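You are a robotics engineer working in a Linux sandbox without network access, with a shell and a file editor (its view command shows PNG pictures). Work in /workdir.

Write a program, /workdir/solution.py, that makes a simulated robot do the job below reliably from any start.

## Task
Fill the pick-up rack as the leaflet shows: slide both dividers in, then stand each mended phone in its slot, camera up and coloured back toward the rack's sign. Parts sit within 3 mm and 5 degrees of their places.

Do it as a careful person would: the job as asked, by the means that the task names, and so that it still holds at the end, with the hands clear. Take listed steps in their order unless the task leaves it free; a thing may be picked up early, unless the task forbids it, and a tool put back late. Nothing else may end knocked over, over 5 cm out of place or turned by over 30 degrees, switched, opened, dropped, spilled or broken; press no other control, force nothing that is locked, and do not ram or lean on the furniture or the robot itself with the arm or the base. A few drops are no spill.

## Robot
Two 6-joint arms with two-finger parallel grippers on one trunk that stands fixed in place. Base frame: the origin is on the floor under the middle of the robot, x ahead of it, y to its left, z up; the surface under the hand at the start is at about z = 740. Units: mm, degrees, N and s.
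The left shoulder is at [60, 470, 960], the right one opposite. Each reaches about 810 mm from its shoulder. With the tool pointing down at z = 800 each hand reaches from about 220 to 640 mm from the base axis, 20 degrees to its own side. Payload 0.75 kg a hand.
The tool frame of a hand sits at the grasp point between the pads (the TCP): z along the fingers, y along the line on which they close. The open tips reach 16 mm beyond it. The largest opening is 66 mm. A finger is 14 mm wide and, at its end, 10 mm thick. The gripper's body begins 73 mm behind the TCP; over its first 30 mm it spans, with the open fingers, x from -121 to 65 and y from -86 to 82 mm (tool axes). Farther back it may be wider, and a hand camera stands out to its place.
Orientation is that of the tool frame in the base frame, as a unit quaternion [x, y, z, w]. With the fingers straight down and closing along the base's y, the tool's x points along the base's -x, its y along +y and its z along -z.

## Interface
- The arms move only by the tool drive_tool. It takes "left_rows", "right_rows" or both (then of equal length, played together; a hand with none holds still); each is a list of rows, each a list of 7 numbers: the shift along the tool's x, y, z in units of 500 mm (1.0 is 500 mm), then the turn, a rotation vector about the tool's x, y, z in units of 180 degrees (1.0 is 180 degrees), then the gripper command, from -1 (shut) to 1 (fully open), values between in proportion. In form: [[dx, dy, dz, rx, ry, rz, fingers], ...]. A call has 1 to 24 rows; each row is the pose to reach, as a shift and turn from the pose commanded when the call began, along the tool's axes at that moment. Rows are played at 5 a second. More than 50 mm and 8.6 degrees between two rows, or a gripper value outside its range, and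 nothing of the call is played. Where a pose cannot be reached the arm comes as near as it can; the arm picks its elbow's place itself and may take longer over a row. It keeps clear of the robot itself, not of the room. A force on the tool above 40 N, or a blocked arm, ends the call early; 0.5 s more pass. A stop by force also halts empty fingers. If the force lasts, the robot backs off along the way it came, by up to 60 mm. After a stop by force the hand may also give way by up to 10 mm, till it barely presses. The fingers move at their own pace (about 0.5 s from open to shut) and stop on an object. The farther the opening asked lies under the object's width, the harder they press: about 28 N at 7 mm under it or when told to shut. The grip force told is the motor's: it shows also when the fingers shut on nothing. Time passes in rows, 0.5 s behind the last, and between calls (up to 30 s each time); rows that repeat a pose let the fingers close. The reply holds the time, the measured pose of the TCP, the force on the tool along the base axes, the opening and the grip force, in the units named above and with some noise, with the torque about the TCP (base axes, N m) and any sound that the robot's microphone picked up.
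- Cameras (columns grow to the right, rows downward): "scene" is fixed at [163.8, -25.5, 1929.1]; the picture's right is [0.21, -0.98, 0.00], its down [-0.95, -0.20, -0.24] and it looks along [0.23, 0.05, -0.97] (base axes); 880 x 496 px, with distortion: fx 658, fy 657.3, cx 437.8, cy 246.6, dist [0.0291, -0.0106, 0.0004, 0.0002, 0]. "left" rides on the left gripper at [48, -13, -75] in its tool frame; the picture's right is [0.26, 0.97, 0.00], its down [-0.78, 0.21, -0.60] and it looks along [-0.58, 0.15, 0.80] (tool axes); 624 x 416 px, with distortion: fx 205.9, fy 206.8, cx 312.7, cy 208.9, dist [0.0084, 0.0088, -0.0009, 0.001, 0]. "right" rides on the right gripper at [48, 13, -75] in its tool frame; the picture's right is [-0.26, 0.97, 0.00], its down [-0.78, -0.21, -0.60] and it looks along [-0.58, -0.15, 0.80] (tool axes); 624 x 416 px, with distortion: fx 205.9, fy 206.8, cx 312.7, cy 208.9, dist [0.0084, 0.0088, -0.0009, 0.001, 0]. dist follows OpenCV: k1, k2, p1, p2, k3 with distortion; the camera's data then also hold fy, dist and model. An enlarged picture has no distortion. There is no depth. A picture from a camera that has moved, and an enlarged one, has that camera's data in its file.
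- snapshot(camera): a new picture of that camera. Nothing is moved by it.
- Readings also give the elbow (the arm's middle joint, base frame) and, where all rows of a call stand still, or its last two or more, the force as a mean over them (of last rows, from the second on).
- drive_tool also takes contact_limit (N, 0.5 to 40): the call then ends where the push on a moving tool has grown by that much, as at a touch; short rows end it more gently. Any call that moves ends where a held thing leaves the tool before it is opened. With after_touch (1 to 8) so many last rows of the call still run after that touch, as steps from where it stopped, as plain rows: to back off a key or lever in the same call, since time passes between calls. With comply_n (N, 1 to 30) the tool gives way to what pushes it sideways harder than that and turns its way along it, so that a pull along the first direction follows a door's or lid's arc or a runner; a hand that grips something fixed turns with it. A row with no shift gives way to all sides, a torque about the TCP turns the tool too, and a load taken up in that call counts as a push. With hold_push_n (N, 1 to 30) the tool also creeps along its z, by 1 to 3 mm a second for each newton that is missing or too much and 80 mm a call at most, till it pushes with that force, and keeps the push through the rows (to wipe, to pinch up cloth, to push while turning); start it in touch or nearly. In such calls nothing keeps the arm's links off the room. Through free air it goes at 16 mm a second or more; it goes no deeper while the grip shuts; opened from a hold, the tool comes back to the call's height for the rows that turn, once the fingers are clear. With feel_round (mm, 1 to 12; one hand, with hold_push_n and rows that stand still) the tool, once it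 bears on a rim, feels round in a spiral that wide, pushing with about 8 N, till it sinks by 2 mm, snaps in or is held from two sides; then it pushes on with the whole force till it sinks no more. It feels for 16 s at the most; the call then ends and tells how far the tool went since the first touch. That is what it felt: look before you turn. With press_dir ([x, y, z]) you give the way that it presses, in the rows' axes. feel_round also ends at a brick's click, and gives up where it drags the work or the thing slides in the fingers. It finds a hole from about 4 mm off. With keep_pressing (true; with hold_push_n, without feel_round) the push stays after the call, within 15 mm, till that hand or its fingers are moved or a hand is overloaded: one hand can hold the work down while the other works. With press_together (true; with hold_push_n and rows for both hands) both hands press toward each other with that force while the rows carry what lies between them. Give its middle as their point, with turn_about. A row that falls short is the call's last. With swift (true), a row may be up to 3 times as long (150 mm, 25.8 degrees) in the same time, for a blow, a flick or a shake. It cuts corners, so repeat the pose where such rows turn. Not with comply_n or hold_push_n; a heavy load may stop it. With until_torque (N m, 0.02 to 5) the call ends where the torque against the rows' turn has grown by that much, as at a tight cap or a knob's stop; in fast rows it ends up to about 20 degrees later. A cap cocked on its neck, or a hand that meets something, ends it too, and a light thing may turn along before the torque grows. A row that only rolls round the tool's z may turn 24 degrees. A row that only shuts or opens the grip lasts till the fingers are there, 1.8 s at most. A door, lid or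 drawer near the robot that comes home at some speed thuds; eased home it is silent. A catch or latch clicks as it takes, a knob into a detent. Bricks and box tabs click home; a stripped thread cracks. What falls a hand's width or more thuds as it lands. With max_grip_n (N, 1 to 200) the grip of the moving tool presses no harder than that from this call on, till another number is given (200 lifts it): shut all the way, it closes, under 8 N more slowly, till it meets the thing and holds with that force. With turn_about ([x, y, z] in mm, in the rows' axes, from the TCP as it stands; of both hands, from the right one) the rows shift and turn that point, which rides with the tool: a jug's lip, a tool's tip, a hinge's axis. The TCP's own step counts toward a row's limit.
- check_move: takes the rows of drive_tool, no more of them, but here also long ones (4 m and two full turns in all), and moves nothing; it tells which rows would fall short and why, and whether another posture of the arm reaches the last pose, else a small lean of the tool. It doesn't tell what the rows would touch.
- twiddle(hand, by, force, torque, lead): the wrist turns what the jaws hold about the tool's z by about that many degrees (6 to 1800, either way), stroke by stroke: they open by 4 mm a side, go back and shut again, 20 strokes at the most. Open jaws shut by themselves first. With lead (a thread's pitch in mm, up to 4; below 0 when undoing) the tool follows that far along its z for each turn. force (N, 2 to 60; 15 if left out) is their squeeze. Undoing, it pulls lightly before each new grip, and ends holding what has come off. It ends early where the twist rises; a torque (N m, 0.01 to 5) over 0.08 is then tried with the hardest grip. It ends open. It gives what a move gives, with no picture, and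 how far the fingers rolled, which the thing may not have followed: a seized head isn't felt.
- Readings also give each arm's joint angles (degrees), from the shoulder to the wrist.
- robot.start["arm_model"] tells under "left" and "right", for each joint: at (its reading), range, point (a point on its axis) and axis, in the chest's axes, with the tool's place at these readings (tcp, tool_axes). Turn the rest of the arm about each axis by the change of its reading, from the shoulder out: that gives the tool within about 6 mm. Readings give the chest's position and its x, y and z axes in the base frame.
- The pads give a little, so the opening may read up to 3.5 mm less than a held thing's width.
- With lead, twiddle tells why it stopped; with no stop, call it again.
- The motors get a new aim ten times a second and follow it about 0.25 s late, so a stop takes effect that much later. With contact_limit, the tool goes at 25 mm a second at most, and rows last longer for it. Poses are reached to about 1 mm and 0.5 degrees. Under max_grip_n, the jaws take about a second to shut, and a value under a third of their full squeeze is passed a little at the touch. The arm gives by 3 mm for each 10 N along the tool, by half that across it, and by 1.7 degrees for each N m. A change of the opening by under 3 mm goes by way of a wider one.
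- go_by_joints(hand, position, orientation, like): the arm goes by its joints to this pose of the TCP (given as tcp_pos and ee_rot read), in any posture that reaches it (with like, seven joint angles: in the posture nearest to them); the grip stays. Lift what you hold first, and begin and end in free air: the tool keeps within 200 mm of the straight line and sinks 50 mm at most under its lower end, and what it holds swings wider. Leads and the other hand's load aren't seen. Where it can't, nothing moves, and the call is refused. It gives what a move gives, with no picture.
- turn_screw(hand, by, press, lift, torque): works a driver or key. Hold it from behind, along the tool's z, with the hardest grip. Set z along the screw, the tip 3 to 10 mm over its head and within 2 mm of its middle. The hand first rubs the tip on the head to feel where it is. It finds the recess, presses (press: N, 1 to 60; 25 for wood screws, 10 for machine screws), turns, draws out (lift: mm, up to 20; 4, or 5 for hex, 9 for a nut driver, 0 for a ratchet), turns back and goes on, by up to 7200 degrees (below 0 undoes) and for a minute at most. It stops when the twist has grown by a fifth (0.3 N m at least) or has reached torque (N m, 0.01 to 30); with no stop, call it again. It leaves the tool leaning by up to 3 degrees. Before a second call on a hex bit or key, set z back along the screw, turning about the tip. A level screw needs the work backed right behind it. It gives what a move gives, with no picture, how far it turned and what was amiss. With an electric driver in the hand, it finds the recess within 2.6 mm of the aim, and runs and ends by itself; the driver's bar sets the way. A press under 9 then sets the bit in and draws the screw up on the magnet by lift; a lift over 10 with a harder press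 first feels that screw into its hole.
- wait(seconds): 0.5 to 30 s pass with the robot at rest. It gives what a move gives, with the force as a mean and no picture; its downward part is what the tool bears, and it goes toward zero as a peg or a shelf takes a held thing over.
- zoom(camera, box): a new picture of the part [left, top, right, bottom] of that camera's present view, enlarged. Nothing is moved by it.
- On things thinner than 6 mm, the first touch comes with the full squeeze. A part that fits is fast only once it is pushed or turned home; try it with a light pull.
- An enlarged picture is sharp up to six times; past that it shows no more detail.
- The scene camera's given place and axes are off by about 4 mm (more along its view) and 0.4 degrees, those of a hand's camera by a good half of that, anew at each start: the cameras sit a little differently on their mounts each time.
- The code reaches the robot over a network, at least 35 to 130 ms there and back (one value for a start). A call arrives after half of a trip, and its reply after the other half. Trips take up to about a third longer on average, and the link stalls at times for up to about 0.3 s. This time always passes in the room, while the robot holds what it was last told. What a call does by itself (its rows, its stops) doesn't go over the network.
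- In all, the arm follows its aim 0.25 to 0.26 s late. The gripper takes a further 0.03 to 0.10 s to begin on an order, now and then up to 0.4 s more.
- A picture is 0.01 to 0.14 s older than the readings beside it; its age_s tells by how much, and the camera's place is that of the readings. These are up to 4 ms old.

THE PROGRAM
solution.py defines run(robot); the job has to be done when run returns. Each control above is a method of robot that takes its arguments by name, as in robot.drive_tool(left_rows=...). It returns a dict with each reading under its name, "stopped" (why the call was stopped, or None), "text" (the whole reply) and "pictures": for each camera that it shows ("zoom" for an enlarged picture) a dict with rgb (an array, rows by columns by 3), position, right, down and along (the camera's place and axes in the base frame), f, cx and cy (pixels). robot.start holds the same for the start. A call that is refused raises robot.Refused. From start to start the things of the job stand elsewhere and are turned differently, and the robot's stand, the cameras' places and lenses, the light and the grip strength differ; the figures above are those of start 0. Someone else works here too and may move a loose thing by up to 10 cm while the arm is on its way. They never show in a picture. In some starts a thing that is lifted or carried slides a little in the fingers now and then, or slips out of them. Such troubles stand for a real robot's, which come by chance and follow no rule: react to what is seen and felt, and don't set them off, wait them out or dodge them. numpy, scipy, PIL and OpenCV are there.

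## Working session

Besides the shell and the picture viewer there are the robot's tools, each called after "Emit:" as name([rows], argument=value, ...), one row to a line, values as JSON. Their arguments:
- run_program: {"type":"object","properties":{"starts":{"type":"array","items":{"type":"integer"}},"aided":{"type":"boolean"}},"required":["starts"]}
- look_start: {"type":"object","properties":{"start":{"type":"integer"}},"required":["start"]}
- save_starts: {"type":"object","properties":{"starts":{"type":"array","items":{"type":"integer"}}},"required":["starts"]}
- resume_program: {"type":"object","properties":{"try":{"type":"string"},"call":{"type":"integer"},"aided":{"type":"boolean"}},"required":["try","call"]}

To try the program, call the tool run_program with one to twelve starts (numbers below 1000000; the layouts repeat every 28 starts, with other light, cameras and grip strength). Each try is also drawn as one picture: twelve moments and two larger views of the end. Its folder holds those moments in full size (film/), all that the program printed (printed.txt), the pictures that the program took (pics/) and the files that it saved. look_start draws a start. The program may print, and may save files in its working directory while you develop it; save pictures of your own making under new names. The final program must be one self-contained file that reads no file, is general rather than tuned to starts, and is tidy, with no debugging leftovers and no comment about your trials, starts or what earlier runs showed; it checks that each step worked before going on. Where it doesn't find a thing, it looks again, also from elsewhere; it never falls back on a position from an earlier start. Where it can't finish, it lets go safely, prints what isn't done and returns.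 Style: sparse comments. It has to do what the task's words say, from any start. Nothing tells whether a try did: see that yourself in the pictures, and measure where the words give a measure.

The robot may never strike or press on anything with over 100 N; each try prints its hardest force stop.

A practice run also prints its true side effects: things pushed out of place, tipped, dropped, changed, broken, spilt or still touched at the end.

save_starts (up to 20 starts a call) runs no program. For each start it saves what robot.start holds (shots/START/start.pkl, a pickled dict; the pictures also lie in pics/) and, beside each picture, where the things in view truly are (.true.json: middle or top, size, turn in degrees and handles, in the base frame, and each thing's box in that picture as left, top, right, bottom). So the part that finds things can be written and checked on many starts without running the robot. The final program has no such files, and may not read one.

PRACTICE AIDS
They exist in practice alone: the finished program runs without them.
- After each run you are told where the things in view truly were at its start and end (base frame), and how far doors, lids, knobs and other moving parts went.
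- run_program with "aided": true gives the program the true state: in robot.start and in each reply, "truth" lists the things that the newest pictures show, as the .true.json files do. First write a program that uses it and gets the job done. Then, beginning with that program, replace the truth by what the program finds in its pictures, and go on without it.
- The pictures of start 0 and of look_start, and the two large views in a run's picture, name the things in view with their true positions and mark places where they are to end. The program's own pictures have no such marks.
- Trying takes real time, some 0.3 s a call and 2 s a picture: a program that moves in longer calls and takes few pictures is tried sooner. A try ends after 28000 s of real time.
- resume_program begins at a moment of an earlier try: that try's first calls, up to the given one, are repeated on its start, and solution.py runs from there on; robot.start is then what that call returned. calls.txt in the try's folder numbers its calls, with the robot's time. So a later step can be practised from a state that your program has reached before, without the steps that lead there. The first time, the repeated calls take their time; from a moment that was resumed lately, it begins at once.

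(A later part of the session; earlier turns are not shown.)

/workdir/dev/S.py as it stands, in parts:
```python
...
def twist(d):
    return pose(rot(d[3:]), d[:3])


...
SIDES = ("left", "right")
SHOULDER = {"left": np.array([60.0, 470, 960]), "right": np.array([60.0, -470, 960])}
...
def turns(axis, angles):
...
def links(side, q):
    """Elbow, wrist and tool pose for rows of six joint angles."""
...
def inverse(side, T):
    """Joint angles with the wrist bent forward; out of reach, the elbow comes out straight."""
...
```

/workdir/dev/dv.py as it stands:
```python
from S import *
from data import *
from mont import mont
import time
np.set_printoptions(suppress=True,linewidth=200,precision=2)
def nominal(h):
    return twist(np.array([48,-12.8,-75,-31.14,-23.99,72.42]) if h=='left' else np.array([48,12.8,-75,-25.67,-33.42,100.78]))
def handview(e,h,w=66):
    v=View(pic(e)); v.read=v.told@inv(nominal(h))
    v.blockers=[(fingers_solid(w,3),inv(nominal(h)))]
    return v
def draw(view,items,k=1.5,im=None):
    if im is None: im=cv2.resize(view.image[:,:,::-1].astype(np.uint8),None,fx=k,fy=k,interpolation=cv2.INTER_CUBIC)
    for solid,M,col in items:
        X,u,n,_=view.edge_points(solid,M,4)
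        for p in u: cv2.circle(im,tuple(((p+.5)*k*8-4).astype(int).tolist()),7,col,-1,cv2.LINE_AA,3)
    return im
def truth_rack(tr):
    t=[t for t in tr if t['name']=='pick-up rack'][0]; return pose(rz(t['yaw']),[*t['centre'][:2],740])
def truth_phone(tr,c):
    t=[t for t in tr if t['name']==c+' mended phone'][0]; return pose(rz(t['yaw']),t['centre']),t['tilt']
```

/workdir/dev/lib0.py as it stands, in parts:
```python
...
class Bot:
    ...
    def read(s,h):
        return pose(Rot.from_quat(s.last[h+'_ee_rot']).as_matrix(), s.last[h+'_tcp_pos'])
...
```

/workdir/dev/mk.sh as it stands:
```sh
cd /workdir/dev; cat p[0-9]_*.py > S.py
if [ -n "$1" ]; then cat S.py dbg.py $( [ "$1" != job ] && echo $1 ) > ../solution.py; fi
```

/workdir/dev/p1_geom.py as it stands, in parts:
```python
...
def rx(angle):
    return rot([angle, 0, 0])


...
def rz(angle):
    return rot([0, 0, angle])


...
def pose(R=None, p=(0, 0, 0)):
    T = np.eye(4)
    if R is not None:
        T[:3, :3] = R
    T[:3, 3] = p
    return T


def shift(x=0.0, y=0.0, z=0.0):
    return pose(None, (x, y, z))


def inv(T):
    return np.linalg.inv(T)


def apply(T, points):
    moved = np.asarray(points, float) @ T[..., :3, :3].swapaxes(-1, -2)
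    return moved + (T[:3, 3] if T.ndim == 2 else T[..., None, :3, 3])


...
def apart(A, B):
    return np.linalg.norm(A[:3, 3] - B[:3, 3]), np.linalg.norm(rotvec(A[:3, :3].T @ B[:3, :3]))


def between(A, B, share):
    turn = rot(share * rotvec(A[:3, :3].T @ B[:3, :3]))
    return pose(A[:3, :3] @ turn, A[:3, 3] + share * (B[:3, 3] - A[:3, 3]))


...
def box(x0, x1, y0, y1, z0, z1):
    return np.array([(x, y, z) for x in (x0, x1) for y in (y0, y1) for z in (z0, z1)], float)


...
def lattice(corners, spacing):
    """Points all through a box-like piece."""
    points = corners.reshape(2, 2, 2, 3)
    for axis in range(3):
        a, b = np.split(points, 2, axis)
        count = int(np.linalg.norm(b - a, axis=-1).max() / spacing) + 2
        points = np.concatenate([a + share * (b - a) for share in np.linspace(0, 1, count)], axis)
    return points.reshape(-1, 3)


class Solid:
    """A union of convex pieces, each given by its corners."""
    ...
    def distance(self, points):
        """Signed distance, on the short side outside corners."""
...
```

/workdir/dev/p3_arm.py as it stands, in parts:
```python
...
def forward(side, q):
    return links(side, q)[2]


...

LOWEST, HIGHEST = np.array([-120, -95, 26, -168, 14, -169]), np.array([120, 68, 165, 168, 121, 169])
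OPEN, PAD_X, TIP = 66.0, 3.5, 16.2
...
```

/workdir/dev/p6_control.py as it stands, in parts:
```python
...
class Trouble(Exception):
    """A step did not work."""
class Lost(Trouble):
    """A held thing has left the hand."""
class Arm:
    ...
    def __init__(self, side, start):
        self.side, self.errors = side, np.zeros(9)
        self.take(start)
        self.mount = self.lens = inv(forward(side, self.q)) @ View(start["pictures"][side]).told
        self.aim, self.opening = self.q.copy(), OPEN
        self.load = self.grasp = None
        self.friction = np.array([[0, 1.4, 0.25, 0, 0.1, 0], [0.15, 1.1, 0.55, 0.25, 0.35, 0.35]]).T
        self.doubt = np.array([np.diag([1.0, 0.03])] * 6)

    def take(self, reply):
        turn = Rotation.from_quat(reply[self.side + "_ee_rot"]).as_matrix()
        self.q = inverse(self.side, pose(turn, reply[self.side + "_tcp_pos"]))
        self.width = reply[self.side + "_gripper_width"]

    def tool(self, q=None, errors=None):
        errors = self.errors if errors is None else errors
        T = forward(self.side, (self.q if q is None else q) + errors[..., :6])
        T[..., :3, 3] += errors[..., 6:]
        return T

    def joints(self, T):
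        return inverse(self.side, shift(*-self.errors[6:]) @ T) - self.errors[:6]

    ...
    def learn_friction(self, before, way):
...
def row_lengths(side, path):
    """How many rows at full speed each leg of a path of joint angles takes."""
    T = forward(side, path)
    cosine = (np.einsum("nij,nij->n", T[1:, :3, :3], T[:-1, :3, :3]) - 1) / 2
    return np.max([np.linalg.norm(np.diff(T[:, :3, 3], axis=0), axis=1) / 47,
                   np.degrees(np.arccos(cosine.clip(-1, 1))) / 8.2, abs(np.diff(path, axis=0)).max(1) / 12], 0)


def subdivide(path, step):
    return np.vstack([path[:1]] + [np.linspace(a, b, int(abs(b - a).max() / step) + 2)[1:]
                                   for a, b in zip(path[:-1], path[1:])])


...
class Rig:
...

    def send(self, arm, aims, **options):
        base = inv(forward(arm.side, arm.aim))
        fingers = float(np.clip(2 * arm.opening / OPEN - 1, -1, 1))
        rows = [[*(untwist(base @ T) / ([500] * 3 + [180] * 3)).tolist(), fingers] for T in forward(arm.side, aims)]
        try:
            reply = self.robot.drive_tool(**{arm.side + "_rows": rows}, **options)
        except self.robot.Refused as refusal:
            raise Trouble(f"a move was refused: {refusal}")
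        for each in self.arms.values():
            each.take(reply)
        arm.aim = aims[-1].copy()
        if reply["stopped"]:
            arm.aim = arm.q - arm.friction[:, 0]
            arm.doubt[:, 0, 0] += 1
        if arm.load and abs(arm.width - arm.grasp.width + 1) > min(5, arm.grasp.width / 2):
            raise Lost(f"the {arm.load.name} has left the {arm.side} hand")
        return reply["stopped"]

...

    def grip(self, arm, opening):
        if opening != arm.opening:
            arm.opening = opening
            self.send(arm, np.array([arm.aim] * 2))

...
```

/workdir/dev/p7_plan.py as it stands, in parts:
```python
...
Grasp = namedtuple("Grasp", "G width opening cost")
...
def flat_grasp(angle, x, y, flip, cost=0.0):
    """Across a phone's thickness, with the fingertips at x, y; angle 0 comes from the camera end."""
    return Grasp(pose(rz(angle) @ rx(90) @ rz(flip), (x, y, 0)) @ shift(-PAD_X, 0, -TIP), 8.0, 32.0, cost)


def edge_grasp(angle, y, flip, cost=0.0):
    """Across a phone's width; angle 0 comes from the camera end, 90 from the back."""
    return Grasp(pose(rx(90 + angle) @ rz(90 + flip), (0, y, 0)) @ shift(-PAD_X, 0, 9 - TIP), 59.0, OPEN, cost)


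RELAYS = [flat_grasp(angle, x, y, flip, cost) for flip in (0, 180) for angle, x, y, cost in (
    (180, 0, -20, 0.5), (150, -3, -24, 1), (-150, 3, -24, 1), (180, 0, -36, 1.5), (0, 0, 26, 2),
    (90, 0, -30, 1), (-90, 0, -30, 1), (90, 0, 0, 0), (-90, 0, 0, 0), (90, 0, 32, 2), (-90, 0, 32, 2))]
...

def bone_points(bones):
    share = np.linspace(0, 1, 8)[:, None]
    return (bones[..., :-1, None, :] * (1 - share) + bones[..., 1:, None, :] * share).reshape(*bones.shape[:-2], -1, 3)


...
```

View /workdir/pics/m.png

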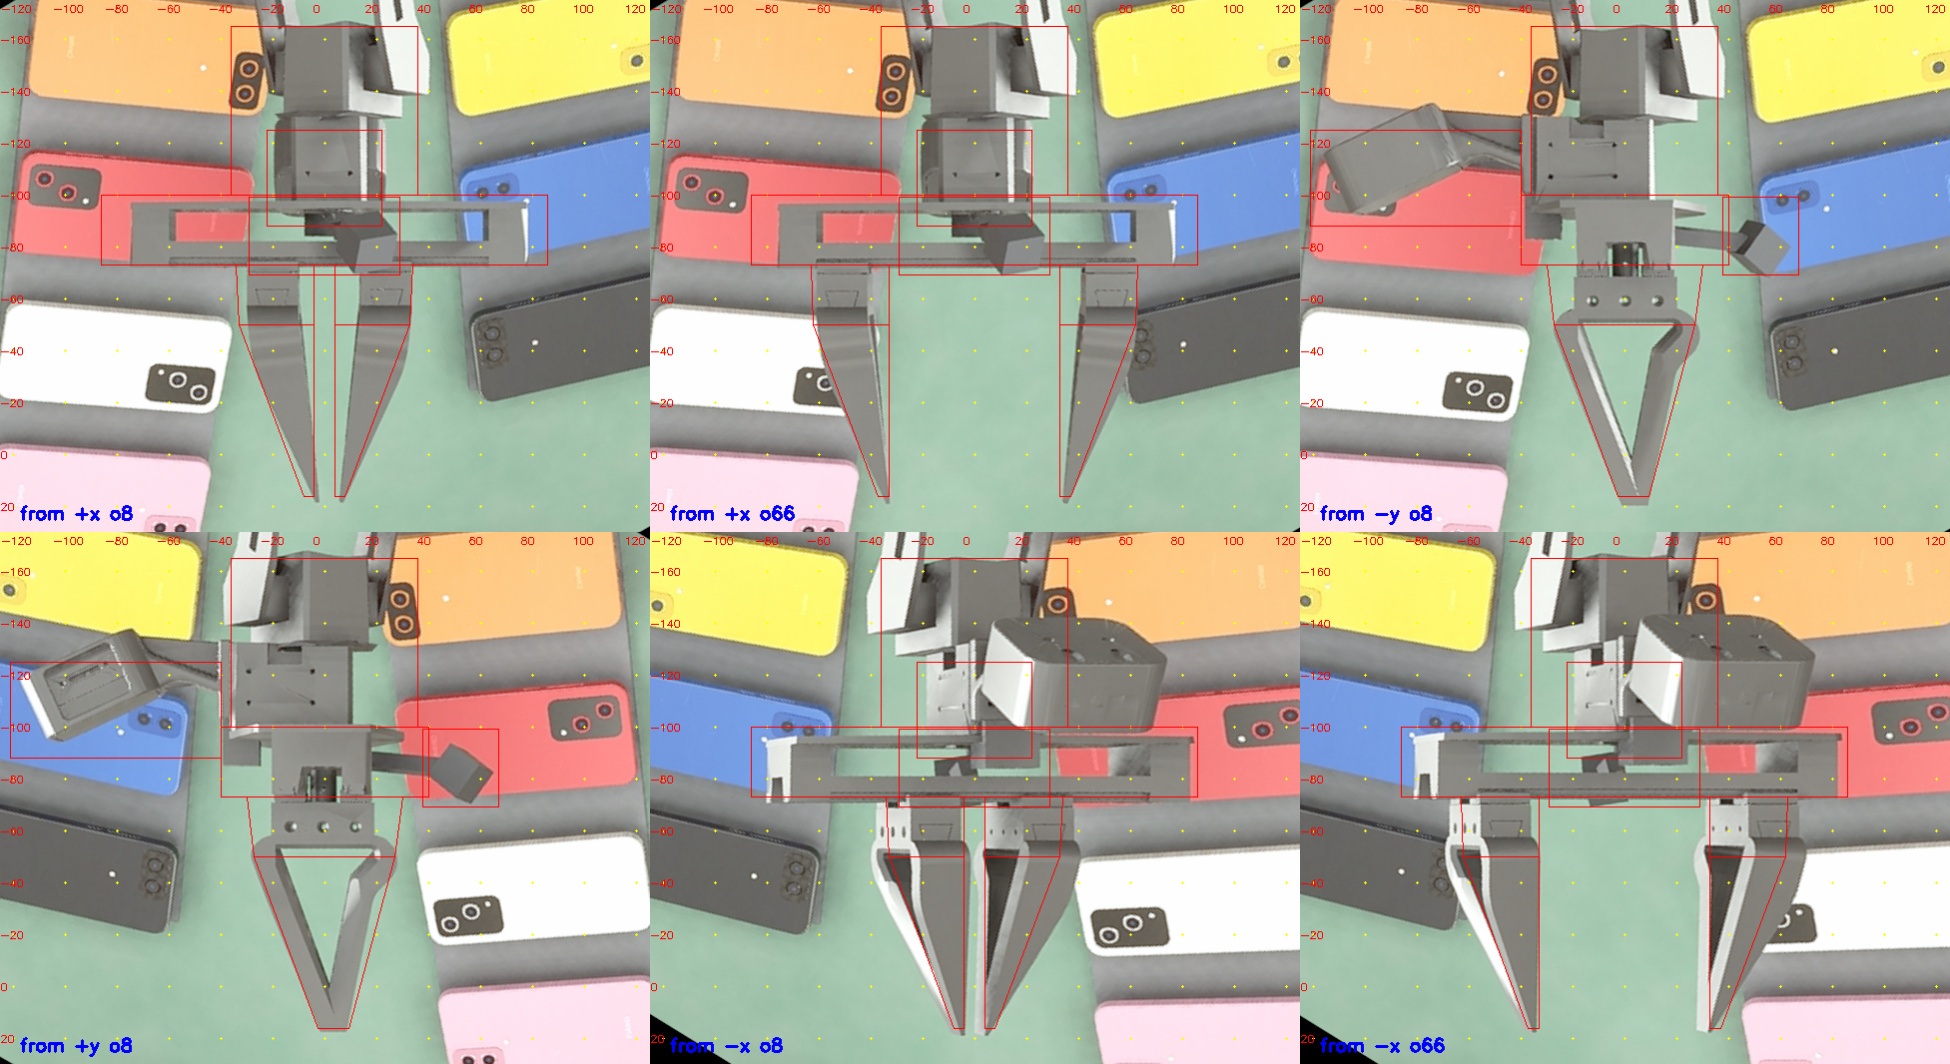

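```bash
cd /workdir/dev; mkdir -p old; cp p[0-9]_*.py old/
python3 - <<'E'
import re
def sub(f,a,b,count=1):
    s=open(f).read(); assert a in s,(f,a); open(f,'w').write(s.replace(a,b,count))
sub('p1_geom.py','''    for axis in range(3):
        a, b = np.split(points, 2, axis)
        count = int(np.linalg.norm(b - a, axis=-1).max() / spacing) + 2''','''    for axis, step in enumerate(np.broadcast_to(spacing, 3)):
        a, b = np.split(points, 2, axis)
        count = int(np.linalg.norm(b - a, axis=-1).max() / step) + 2''')
s=open('p3_arm.py').read()
i=s.index('LOWEST, HIGHEST')
s=s[:i]+'''LOWEST, HIGHEST = np.array([-120, -95, 22, -168, 14, -169]), np.array([120, 68, 165, 168, 121, 169])
OPEN, PAD_X, TIP = 66.0, 3.5, 16.2
RAILS = [np.array([(x, y, z) for y, xs in ((0, (-38, 33)), (end, (-22, 22))) for x in xs for z in (-100, -73)])
         for end in (-82, 82)]
BODY = [box(33, 66, -29, 29, -97, -69), box(-41, 33, -24, 24, -130, -83), box(-120, -41, -32, 32, -140, -90),
        box(-38, 38, -42, 42, -165, -130)]
Hand = namedtuple("Hand", "solid fingers body")


@lru_cache(None)
def hand_model(opening):
    levels = (PAD_X - 6, PAD_X + 6, 3.5, TIP), (-27, 27, 28, -46), (-24, 24, 29, -73)
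    tips, roots = ([np.array([(level[i], side * (opening / 2 + k * level[2]), level[3])
                              for i in (0, 1) for k in (0, 1) for level in pair]) for side in (-1, 1)]
                   for pair in (levels[:2], levels[1:]))
    body = [lattice(piece, 30) for piece in roots + BODY] + [lattice(piece, (12, 40, 30)) for piece in RAILS]
    return Hand(Solid(tips + roots + RAILS + BODY), np.vstack([lattice(piece, (20, 30, 9)) for piece in tips]),
                np.vstack(body))


def strain(q):
    """How awkward postures are; infinite beyond the joints' ranges."""
    room = np.minimum(q - LOWEST, HIGHEST - q)
    cost = (np.clip(1 - room / [20, 9, 28, 25, 16, 25], 0, 1) ** 2) @ [3, 5, 10, 3, 4, 3]
    return np.where((room >= 0).all(-1), cost, np.inf)
'''
open('p3_arm.py','w').write(s)

s=open('p7_plan.py').read()
i,j=s.index('RELAYS = '),s.index('def bone_points')
s=s[:i]+'''RELAYS = [flat_grasp(angle * side, x * side, y, flip, cost) for angle, x, y, cost, sides in (
    (180, 0, -22, 0.5, [1]), (180, 0, -38, 1.5, [1]), (0, 0, 26, 2, [1]), (0, 0, 38, 3, [1]),
    (150, -3, -24, 1, [1, -1]), (125, -5, -32, 1.5, [1, -1]), (90, 0, -32, 2, [1, -1]), (90, 0, 0, 1.5, [1, -1]),
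    (90, 0, 32, 3, [1, -1]), (55, -5, 32, 3, [1, -1])) for side in sides for flip in (0, 180)]
FINALS = [flat_grasp(angle, -0.25 * angle, y, flip, abs(angle) / 10 + cost) for angle in range(-50, 51, 10)
          for y, cost in ((38, 0), (47, 3)) for flip in (0, 180)]
FINALS += [edge_grasp(angle, 46, flip, 9 + abs(angle) / 10) for angle in range(-40, 41, 10) for flip in (0, 180)]
TAKES = RELAYS + FINALS
DIVIDER_GRASPS = [Grasp(pose(rx(180 + angle) @ rz(90 + flip), (0, 21, 83 + abs(angle) / 10)) @ shift(-PAD_X, 0, -TIP),
                        3.0, 26.0, abs(angle) / 10) for angle in range(-40, 41, 10) for flip in (0, 180)]


def hand_gap(solid, T, opening, spare=8):
    """Room between a solid and a hand at these poses; the hand's body is given more to spare."""
    hand = hand_model(round(opening))
    return np.minimum(solid.distance(apply(T, hand.fingers)).min(-1),
                      solid.distance(apply(T, hand.body)).min(-1) - spare)


def meeting_costs(giver, wanted):
    """What it costs to pass a phone on to each wanted one of TAKES; infinite where the hands have no room."""
    gap = np.zeros(len(TAKES))
    for opening in {taker.opening for taker in TAKES}:
        group = np.flatnonzero(wanted & [taker.opening == opening for taker in TAKES])
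        gap[group] = np.inf
        for back in 0, 30, 60:
            T = inv(giver.G) @ np.array([taker.G for taker in TAKES])[group]
            for mine, theirs, where in (giver.opening, opening, T), (opening, giver.opening, inv(T)):
                room = hand_gap(hand_model(round(mine)).solid, where @ shift(z=-back), theirs)
                gap[group] = np.minimum(gap[group], room)
            group = group[gap[group] > 6]
    return np.where(gap > 6, 8 + np.clip(16 - gap, 0, 10) / 2 + [taker.cost for taker in TAKES], np.inf)


@lru_cache(None)
def relay_table():
    return np.array([meeting_costs(giver, np.ones(len(TAKES), bool)) for giver in RELAYS])


def costs_to_go(final_costs):
    """For each giving hand, the cost from each of TAKES in the other hand to a phone that is seated."""
    count = len(RELAYS)
    in_left, in_right = np.full(len(TAKES), np.inf), np.r_[np.full(count, np.inf), final_costs]
    for _ in range(2):
        in_left[:count] = (relay_table() + in_right).min(1)
        in_right[:count] = (relay_table() + in_left).min(1)
    return {"left": in_right, "right": in_left}


'''+s[j:]
open('p7_plan.py','w').write(s)

sub('p6_control.py','''        self.load = self.grasp = None
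''','''        self.load = self.grasp = None
        self.adrift = False
''')
s=open('p6_control.py').read()
i,j=s.index('        arm.aim = aims[-1].copy()'),s.index('    def grip(self')
s=s[:i]+'''        arm.aim = (arm.q if reply["stopped"] else aims[-1]).copy()
        arm.adrift |= bool(reply["stopped"])
        if arm.load and not arm.holds(arm.grasp):
            thing, arm.load = arm.load, None
            raise Lost(f"the {thing.name} has left the {arm.side} hand")
        return reply["stopped"]

    def anchor(self, arm):
        """Rows count from the commanded pose, which a stop changes. This sets it anew, in free air."""
        T = forward(arm.side, arm.aim)
        try:
            arm.take(self.robot.go_by_joints(hand=arm.side, position=T[:3, 3].tolist(), like=arm.told_angles,
                                             orientation=Rotation.from_matrix(T[:3, :3]).as_quat().tolist()))
            arm.adrift = False
        except self.robot.Refused:
            pass

    def drive(self, arm, path, speed=1.0, free=True):
        """Follows joint angles, easing in and out. Returns why it was stopped, if so."""
        before = arm.q.copy()
        fine = subdivide(np.vstack([arm.q, path]), 0.4)
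        aims, way = arm.aims(fine[1:])
        done = np.cumsum(row_lengths(arm.side, fine))
        asked = np.cumsum(row_lengths(arm.side, np.vstack([arm.aim, aims])))
        picks, i = [], -1
        while i < len(aims) - 1:
            at, led = (done[i], asked[i]) if picks else (0, 0)
            step = min(speed, 0.35 + 0.8 * at, 0.12 + 0.55 * (done[-1] - at))
            i = max(i + 1, min(np.searchsorted(done, at + step), np.searchsorted(asked, led + 1)) - 1)
            picks.append(i)
        for chunk in np.array_split(picks, (len(picks) - 1) // 21 + 1):
            stopped = self.send(arm, aims[chunk])
            if stopped:
                return stopped
        if free and not arm.adrift:
            arm.learn_friction(before, way)
        return None

    def line(self, arm, T, speed=0.5, free=True):
        """A straight move; free says that nothing is touched on the way."""
        start = arm.tool()
        count = int(max(np.divide(apart(start, T), (5, 2)))) + 1
        path = arm.joints(np.array([between(start, T, (k + 1) / count) for k in range(count)]))
        if (path < LOWEST - [5, 5, 10, 5, 9, 5]).any() or (path > HIGHEST + [5, 4, 8, 5, 4, 5]).any() or \\
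                abs(np.diff(path, axis=0, prepend=arm.q[None])).max() > 40:
            raise Trouble(f"the {arm.side} arm cannot get there in a straight line")
        return self.drive(arm, path, speed, free)

    def settle(self, arm, T, miss, run_up=None, speed=0.4, free=True, tries=6):
        """Goes to a pose till miss() is under 1. Friction is most alike if it comes from run_up each time."""
        for attempt in range(tries):
            if miss() < 1 + 0.12 * attempt:
                return True
            if run_up is not None and attempt in (2, 4):
                self.line(arm, run_up, speed, free)
            self.line(arm, T, speed, free)
        return miss() < 2

'''+s[j:]
s=s.replace('def send(self, arm, aims, **options):','def send(self, arm, aims):').replace('+ "_rows": rows}, **options)','+ "_rows": rows})')
s=s.replace('''        self.width = reply[self.side + "_gripper_width"]
''','''        self.width, self.told_angles = reply[self.side + "_gripper_width"], list(reply[self.side + "_joint angles"])

    def holds(self, grasp):
        return abs(self.width - grasp.width + 0.8) < min(4.5, 0.45 * grasp.width)
''')
open('p6_control.py','w').write(s)
E
python3 -c "
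import pickle; s=pickle.load(open('/workdir/shots/0/start.pkl','rb')); print(list(s.keys()))"; grep -n "friction" p6_control.py | head -20
```

```text
['stopped', 'text', 't', 'left_tcp_pos', 'left_ee_rot', 'left_wrist_force', 'left_torque', 'left_gripper_width', 'left_grip_force', 'left_joint angles', 'left_elbow', 'right_tcp_pos', 'right_ee_rot', 'right_wrist_force', 'right_torque', 'right_gripper_width', 'right_grip_force', 'right_joint angles', 'right_elbow', 'chest position', 'chest axes', 'pictures']
24:        self.friction = np.array([[0, 1.4, 0.25, 0, 0.1, 0], [0.15, 1.1, 0.55, 0.25, 0.35, 0.35]]).T
53:        """Commands that lead each joint by what its friction and sag will hold it back."""
58:            aim = np.where(moves, q - self.friction[:, 0] + way * self.friction[:, 1], aim)
63:    def learn_friction(self, before, way):
67:            surprise = self.q[j] - self.aim[j] - h @ self.friction[j]
70:                self.friction[j] += gain * surprise
71:                self.friction[j, 1] = np.clip(self.friction[j, 1], 0, 2.2)
210:            arm.learn_friction(before, way)
```

```bash
cd /workdir/dev; cat t18.py; sh mk.sh; cat > t25.py <<'E'
from dv import *
import pickle,glob
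def torques(side,q):
    e,w,T=links(side,q); sh=SHOULDER[side]; h=T[:3,3]-110*T[:3,2]-10*T[:3,0]
    base=turns(2,q[0]); fore=base@turns(1,q[1]+q[2]); a4=(fore@turns(2,q[3]))[:,1]
    g=np.array([0,0,-1.]); ms=[(0.8,(sh+e)/2+(e-sh)*.2),(0.9,(e+w)/2),(0.9,h)]
    tq=lambda o,a,M:sum(m*np.cross(p-o,g)@a for m,p in M)/100
    return np.array([0,tq(sh,base[:,1],ms),tq(e,base[:,1],ms[1:]),tq(w,fore[:,2],ms[2:]),tq(w,a4,ms[2:]),0])
for d in sorted(glob.glob('/workdir/runs/*/log.pkl')):
    L=[e for e in pickle.load(open(d,'rb')) if 'reply' in e]; n=int(d.split('start')[1].split('/')[0])
    st=pickle.load(open(f'/workdir/shots/{n}/start.pkl','rb'))
    for side in SIDES:
        P=lambda r:pose(Rotation.from_quat(r[side+'_ee_rot']).as_matrix(),r[side+'_tcp_pos'])
        T=P(st); prev=inverse(side,T); D=[]
        for e in L:
            if e['reply']['stopped']: break
            rows=e['args'].get(side+'_rows')
            if not rows: continue
            A=inverse(side,np.array([T]+[T@twist(np.array(r[:6])*([500]*3+[180]*3)) for r in rows])); T=T@twist(np.array(rows[-1][:6])*([500]*3+[180]*3))
            q=inverse(side,P(e['reply'])); k=max(len(A)-5,0); way=np.sign(A[-1]-A[k]); ok=(abs(A[-1]-A[k])>0.5)&(abs(q-prev)>0.5)&(np.sign(q-prev)==way)&(len(rows)<19)&(abs(A[-1]-A[-2]).max()<2.5); prev=q
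            D.append((q-A[-1],way,ok,torques(side,q)))
        if len(D)<22: continue
        lag,way,ok,tq=map(np.array,zip(*D)); print(d.split('/')[3],side,len(D))
        for j in range(6):
            o=ok[:,j]
            if o.sum()<8: continue
            out=''
            for X in (np.c_[np.ones(len(D)),-way[:,j]],np.c_[np.ones(len(D)),-way[:,j],tq[:,j]],np.c_[np.ones(len(D)),-way[:,j],tq[:,j],-way[:,j]*abs(tq[:,j])]):
                w=np.ones(o.sum())
                for _ in range(5):
                    c=np.linalg.lstsq(X[o]*w[:,None],lag[o,j]*w,rcond=None)[0]; r=lag[o,j]-X[o]@c; w=1/np.sqrt(1+(r/.3)**2)
                out+=' | %s %.2f'%(c.round(2),1.48*np.median(abs(r)))
            print('  ',j,o.sum(),'tq %.1f..%.1f'%(tq[o,j].min(),tq[o,j].max()),out)
E
python3 t25.py
```

```text
from dv import *
import sys
L=[e for e in pickle.load(open(sys.argv[1]+'/log.pkl','rb')) if 'reply' in e]
st=pickle.load(open('/workdir/shots/11/start.pkl','rb'))
rd=lambda r,h: pose(Rotation.from_quat(r[h+'_ee_rot']).as_matrix(),r[h+'_tcp_pos'])
h='right'; C=rd(st,h); q0=inverse(h,C); a0=q0.copy()
for e in L:
    rows=e['args'].get(h+'_rows')
    if not rows: continue
    C=C@twist(np.array(rows[-1][:6])*([500]*3+[180]*3)); a=inverse(h,C); q=inverse(h,rd(e['reply'],h))
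    if 55<=e['call']<=118: print(e['call'],len(rows),'q',q[1:3].round(),'daim',a-a0,'dq',q-q0,'q-aim',q-a,np.round(np.linalg.norm(e['reply'][h+'_wrist_force'])))
    q0,a0=q,a
print(L[-1]['reply']['text'])Traceback (most recent call last):
  File "/workdir/dev/t25.py", line 17, in <module>
    rows=e['args'].get(side+'_rows')
         ~^^^^^^^^
KeyError: 'args'
```

```bash
cd /workdir/dev; sed -i "s/if 'reply' in e\]; n=/if 'reply' in e and 'args' in e]; n=/; s/glob.glob('\/workdir\/runs\/\*\/log.pkl')/glob.glob('\/workdir\/runs\/00[89]*\/log.pkl')+glob.glob('\/workdir\/runs\/01*\/log.pkl')/" t25.py; python3 t25.py
```

```text
009_start11 left 52
   0 17 tq 0.0..0.0  | [-0.02  0.12] 0.15 | [-0.02  0.12  0.  ] 0.15 | [-0.02  0.12  0.    0.  ] 0.15
   1 25 tq 4.8..11.3  | [0.51 1.16] 0.44 | [0.36 1.15 0.02] 0.39 | [ 0.26  2.09  0.02 -0.1 ] 0.34
   2 22 tq 2.5..4.4  | [0.09 0.36] 0.40 | [-0.64  0.39  0.19] 0.34 | [-3.04  3.41  0.81 -0.79] 0.30
   3 19 tq -0.6..0.6  | [-0.61 -0.03] 0.32 | [-0.64  0.1   0.61] 0.53 | [-0.65 -0.13  0.72  0.75] 0.43
   4 22 tq -0.4..0.4  | [0.18 0.18] 0.29 | [ 0.11  0.16 -0.38] 0.29 | [ 0.15 -0.06 -0.25  1.  ] 0.23
   5 24 tq 0.0..0.0  | [0.31 0.29] 0.47 | [0.31 0.29 0.  ] 0.47 | [0.31 0.29 0.   0.  ] 0.47
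009_start11 right 111
   0 26 tq 0.0..0.0  | [-0.12  0.16] 0.10 | [-0.12  0.16  0.  ] 0.10 | [-0.12  0.16  0.    0.  ] 0.10
   1 53 tq 4.4..10.2  | [0.59 1.05] 0.41 | [-0.53  1.13  0.15] 0.25 | [-0.47  0.97  0.14  0.02] 0.24
   2 60 tq 3.3..4.2  | [-0.47  0.37] 0.45 | [-0.39  0.38 -0.02] 0.47 | [-0.52  0.03  0.01  0.09] 0.47
   3 21 tq -0.6..0.5  | [-0.4   0.41] 0.51 | [-0.07  0.17  0.99] 0.38 | [-0.06  0.09  1.    0.14] 0.40
   4 62 tq -0.4..0.3  | [0.44 0.24] 0.30 | [0.49 0.22 0.73] 0.31 | [ 0.46  0.33  0.55 -0.86] 0.28
   5 29 tq 0.0..0.0  | [-0.02  0.18] 0.40 | [-0.02  0.18  0.  ] 0.40 | [-0.02  0.18  0.    0.  ] 0.40
011_start11 right 28
   1 13 tq 4.6..10.5  | [1.4  1.22] 0.13 | [-1.21  1.23  0.26] 0.07 | [-2.04  2.06  0.34 -0.08] 0.08
   2 15 tq 4.1..4.6  | [0.44 0.67] 0.34 | [-1.33  0.67  0.4 ] 0.29 | [-37.79 -36.07   8.56   8.22] 0.26
   4 15 tq 0.1..0.6  | [0.16 0.5 ] 0.24 | [0.14 0.5  0.05] 0.26 | [ 0.14  0.54  0.04 -0.11] 0.28
012_start11 right 29
   0 8 tq 0.0..0.0  | [-0.03  0.22] 0.05 | [-0.03  0.22  0.  ] 0.05 | [-0.03  0.22  0.    0.  ] 0.05
   1 17 tq 4.4..10.1  | [0.83 1.16] 0.29 | [-1.18  1.34  0.22] 0.21 | [-0.8   0.78  0.19  0.06] 0.17
   2 14 tq 3.6..4.2  | [-0.35  0.36] 0.23 | [-3.83  0.46  0.91] 0.25 | [-3.4  -0.86  0.8   0.33] 0.18
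   3 8 tq -0.6..0.5  | [0.03 0.25] 0.32 | [ 0.09  0.24 -0.88] 0.20 | [ 0.11  0.27 -0.9  -0.15] 0.16
   4 18 tq -0.3..0.4  | [0.54 0.29] 0.30 | [0.5  0.27 0.6 ] 0.27 | [ 0.6   0.1  -0.94  2.06] 0.24
   5 10 tq 0.0..0.0  | [-0.04  0.12] 0.39 | [-0.04  0.12  0.  ] 0.39 | [-0.04  0.12  0.    0.  ] 0.39
013_start11 right 25
   5 10 tq 0.0..0.0  | [0.2  0.35] 0.21 | [0.2  0.35 0.  ] 0.21 | [0.2  0.35 0.   0.  ] 0.21
```

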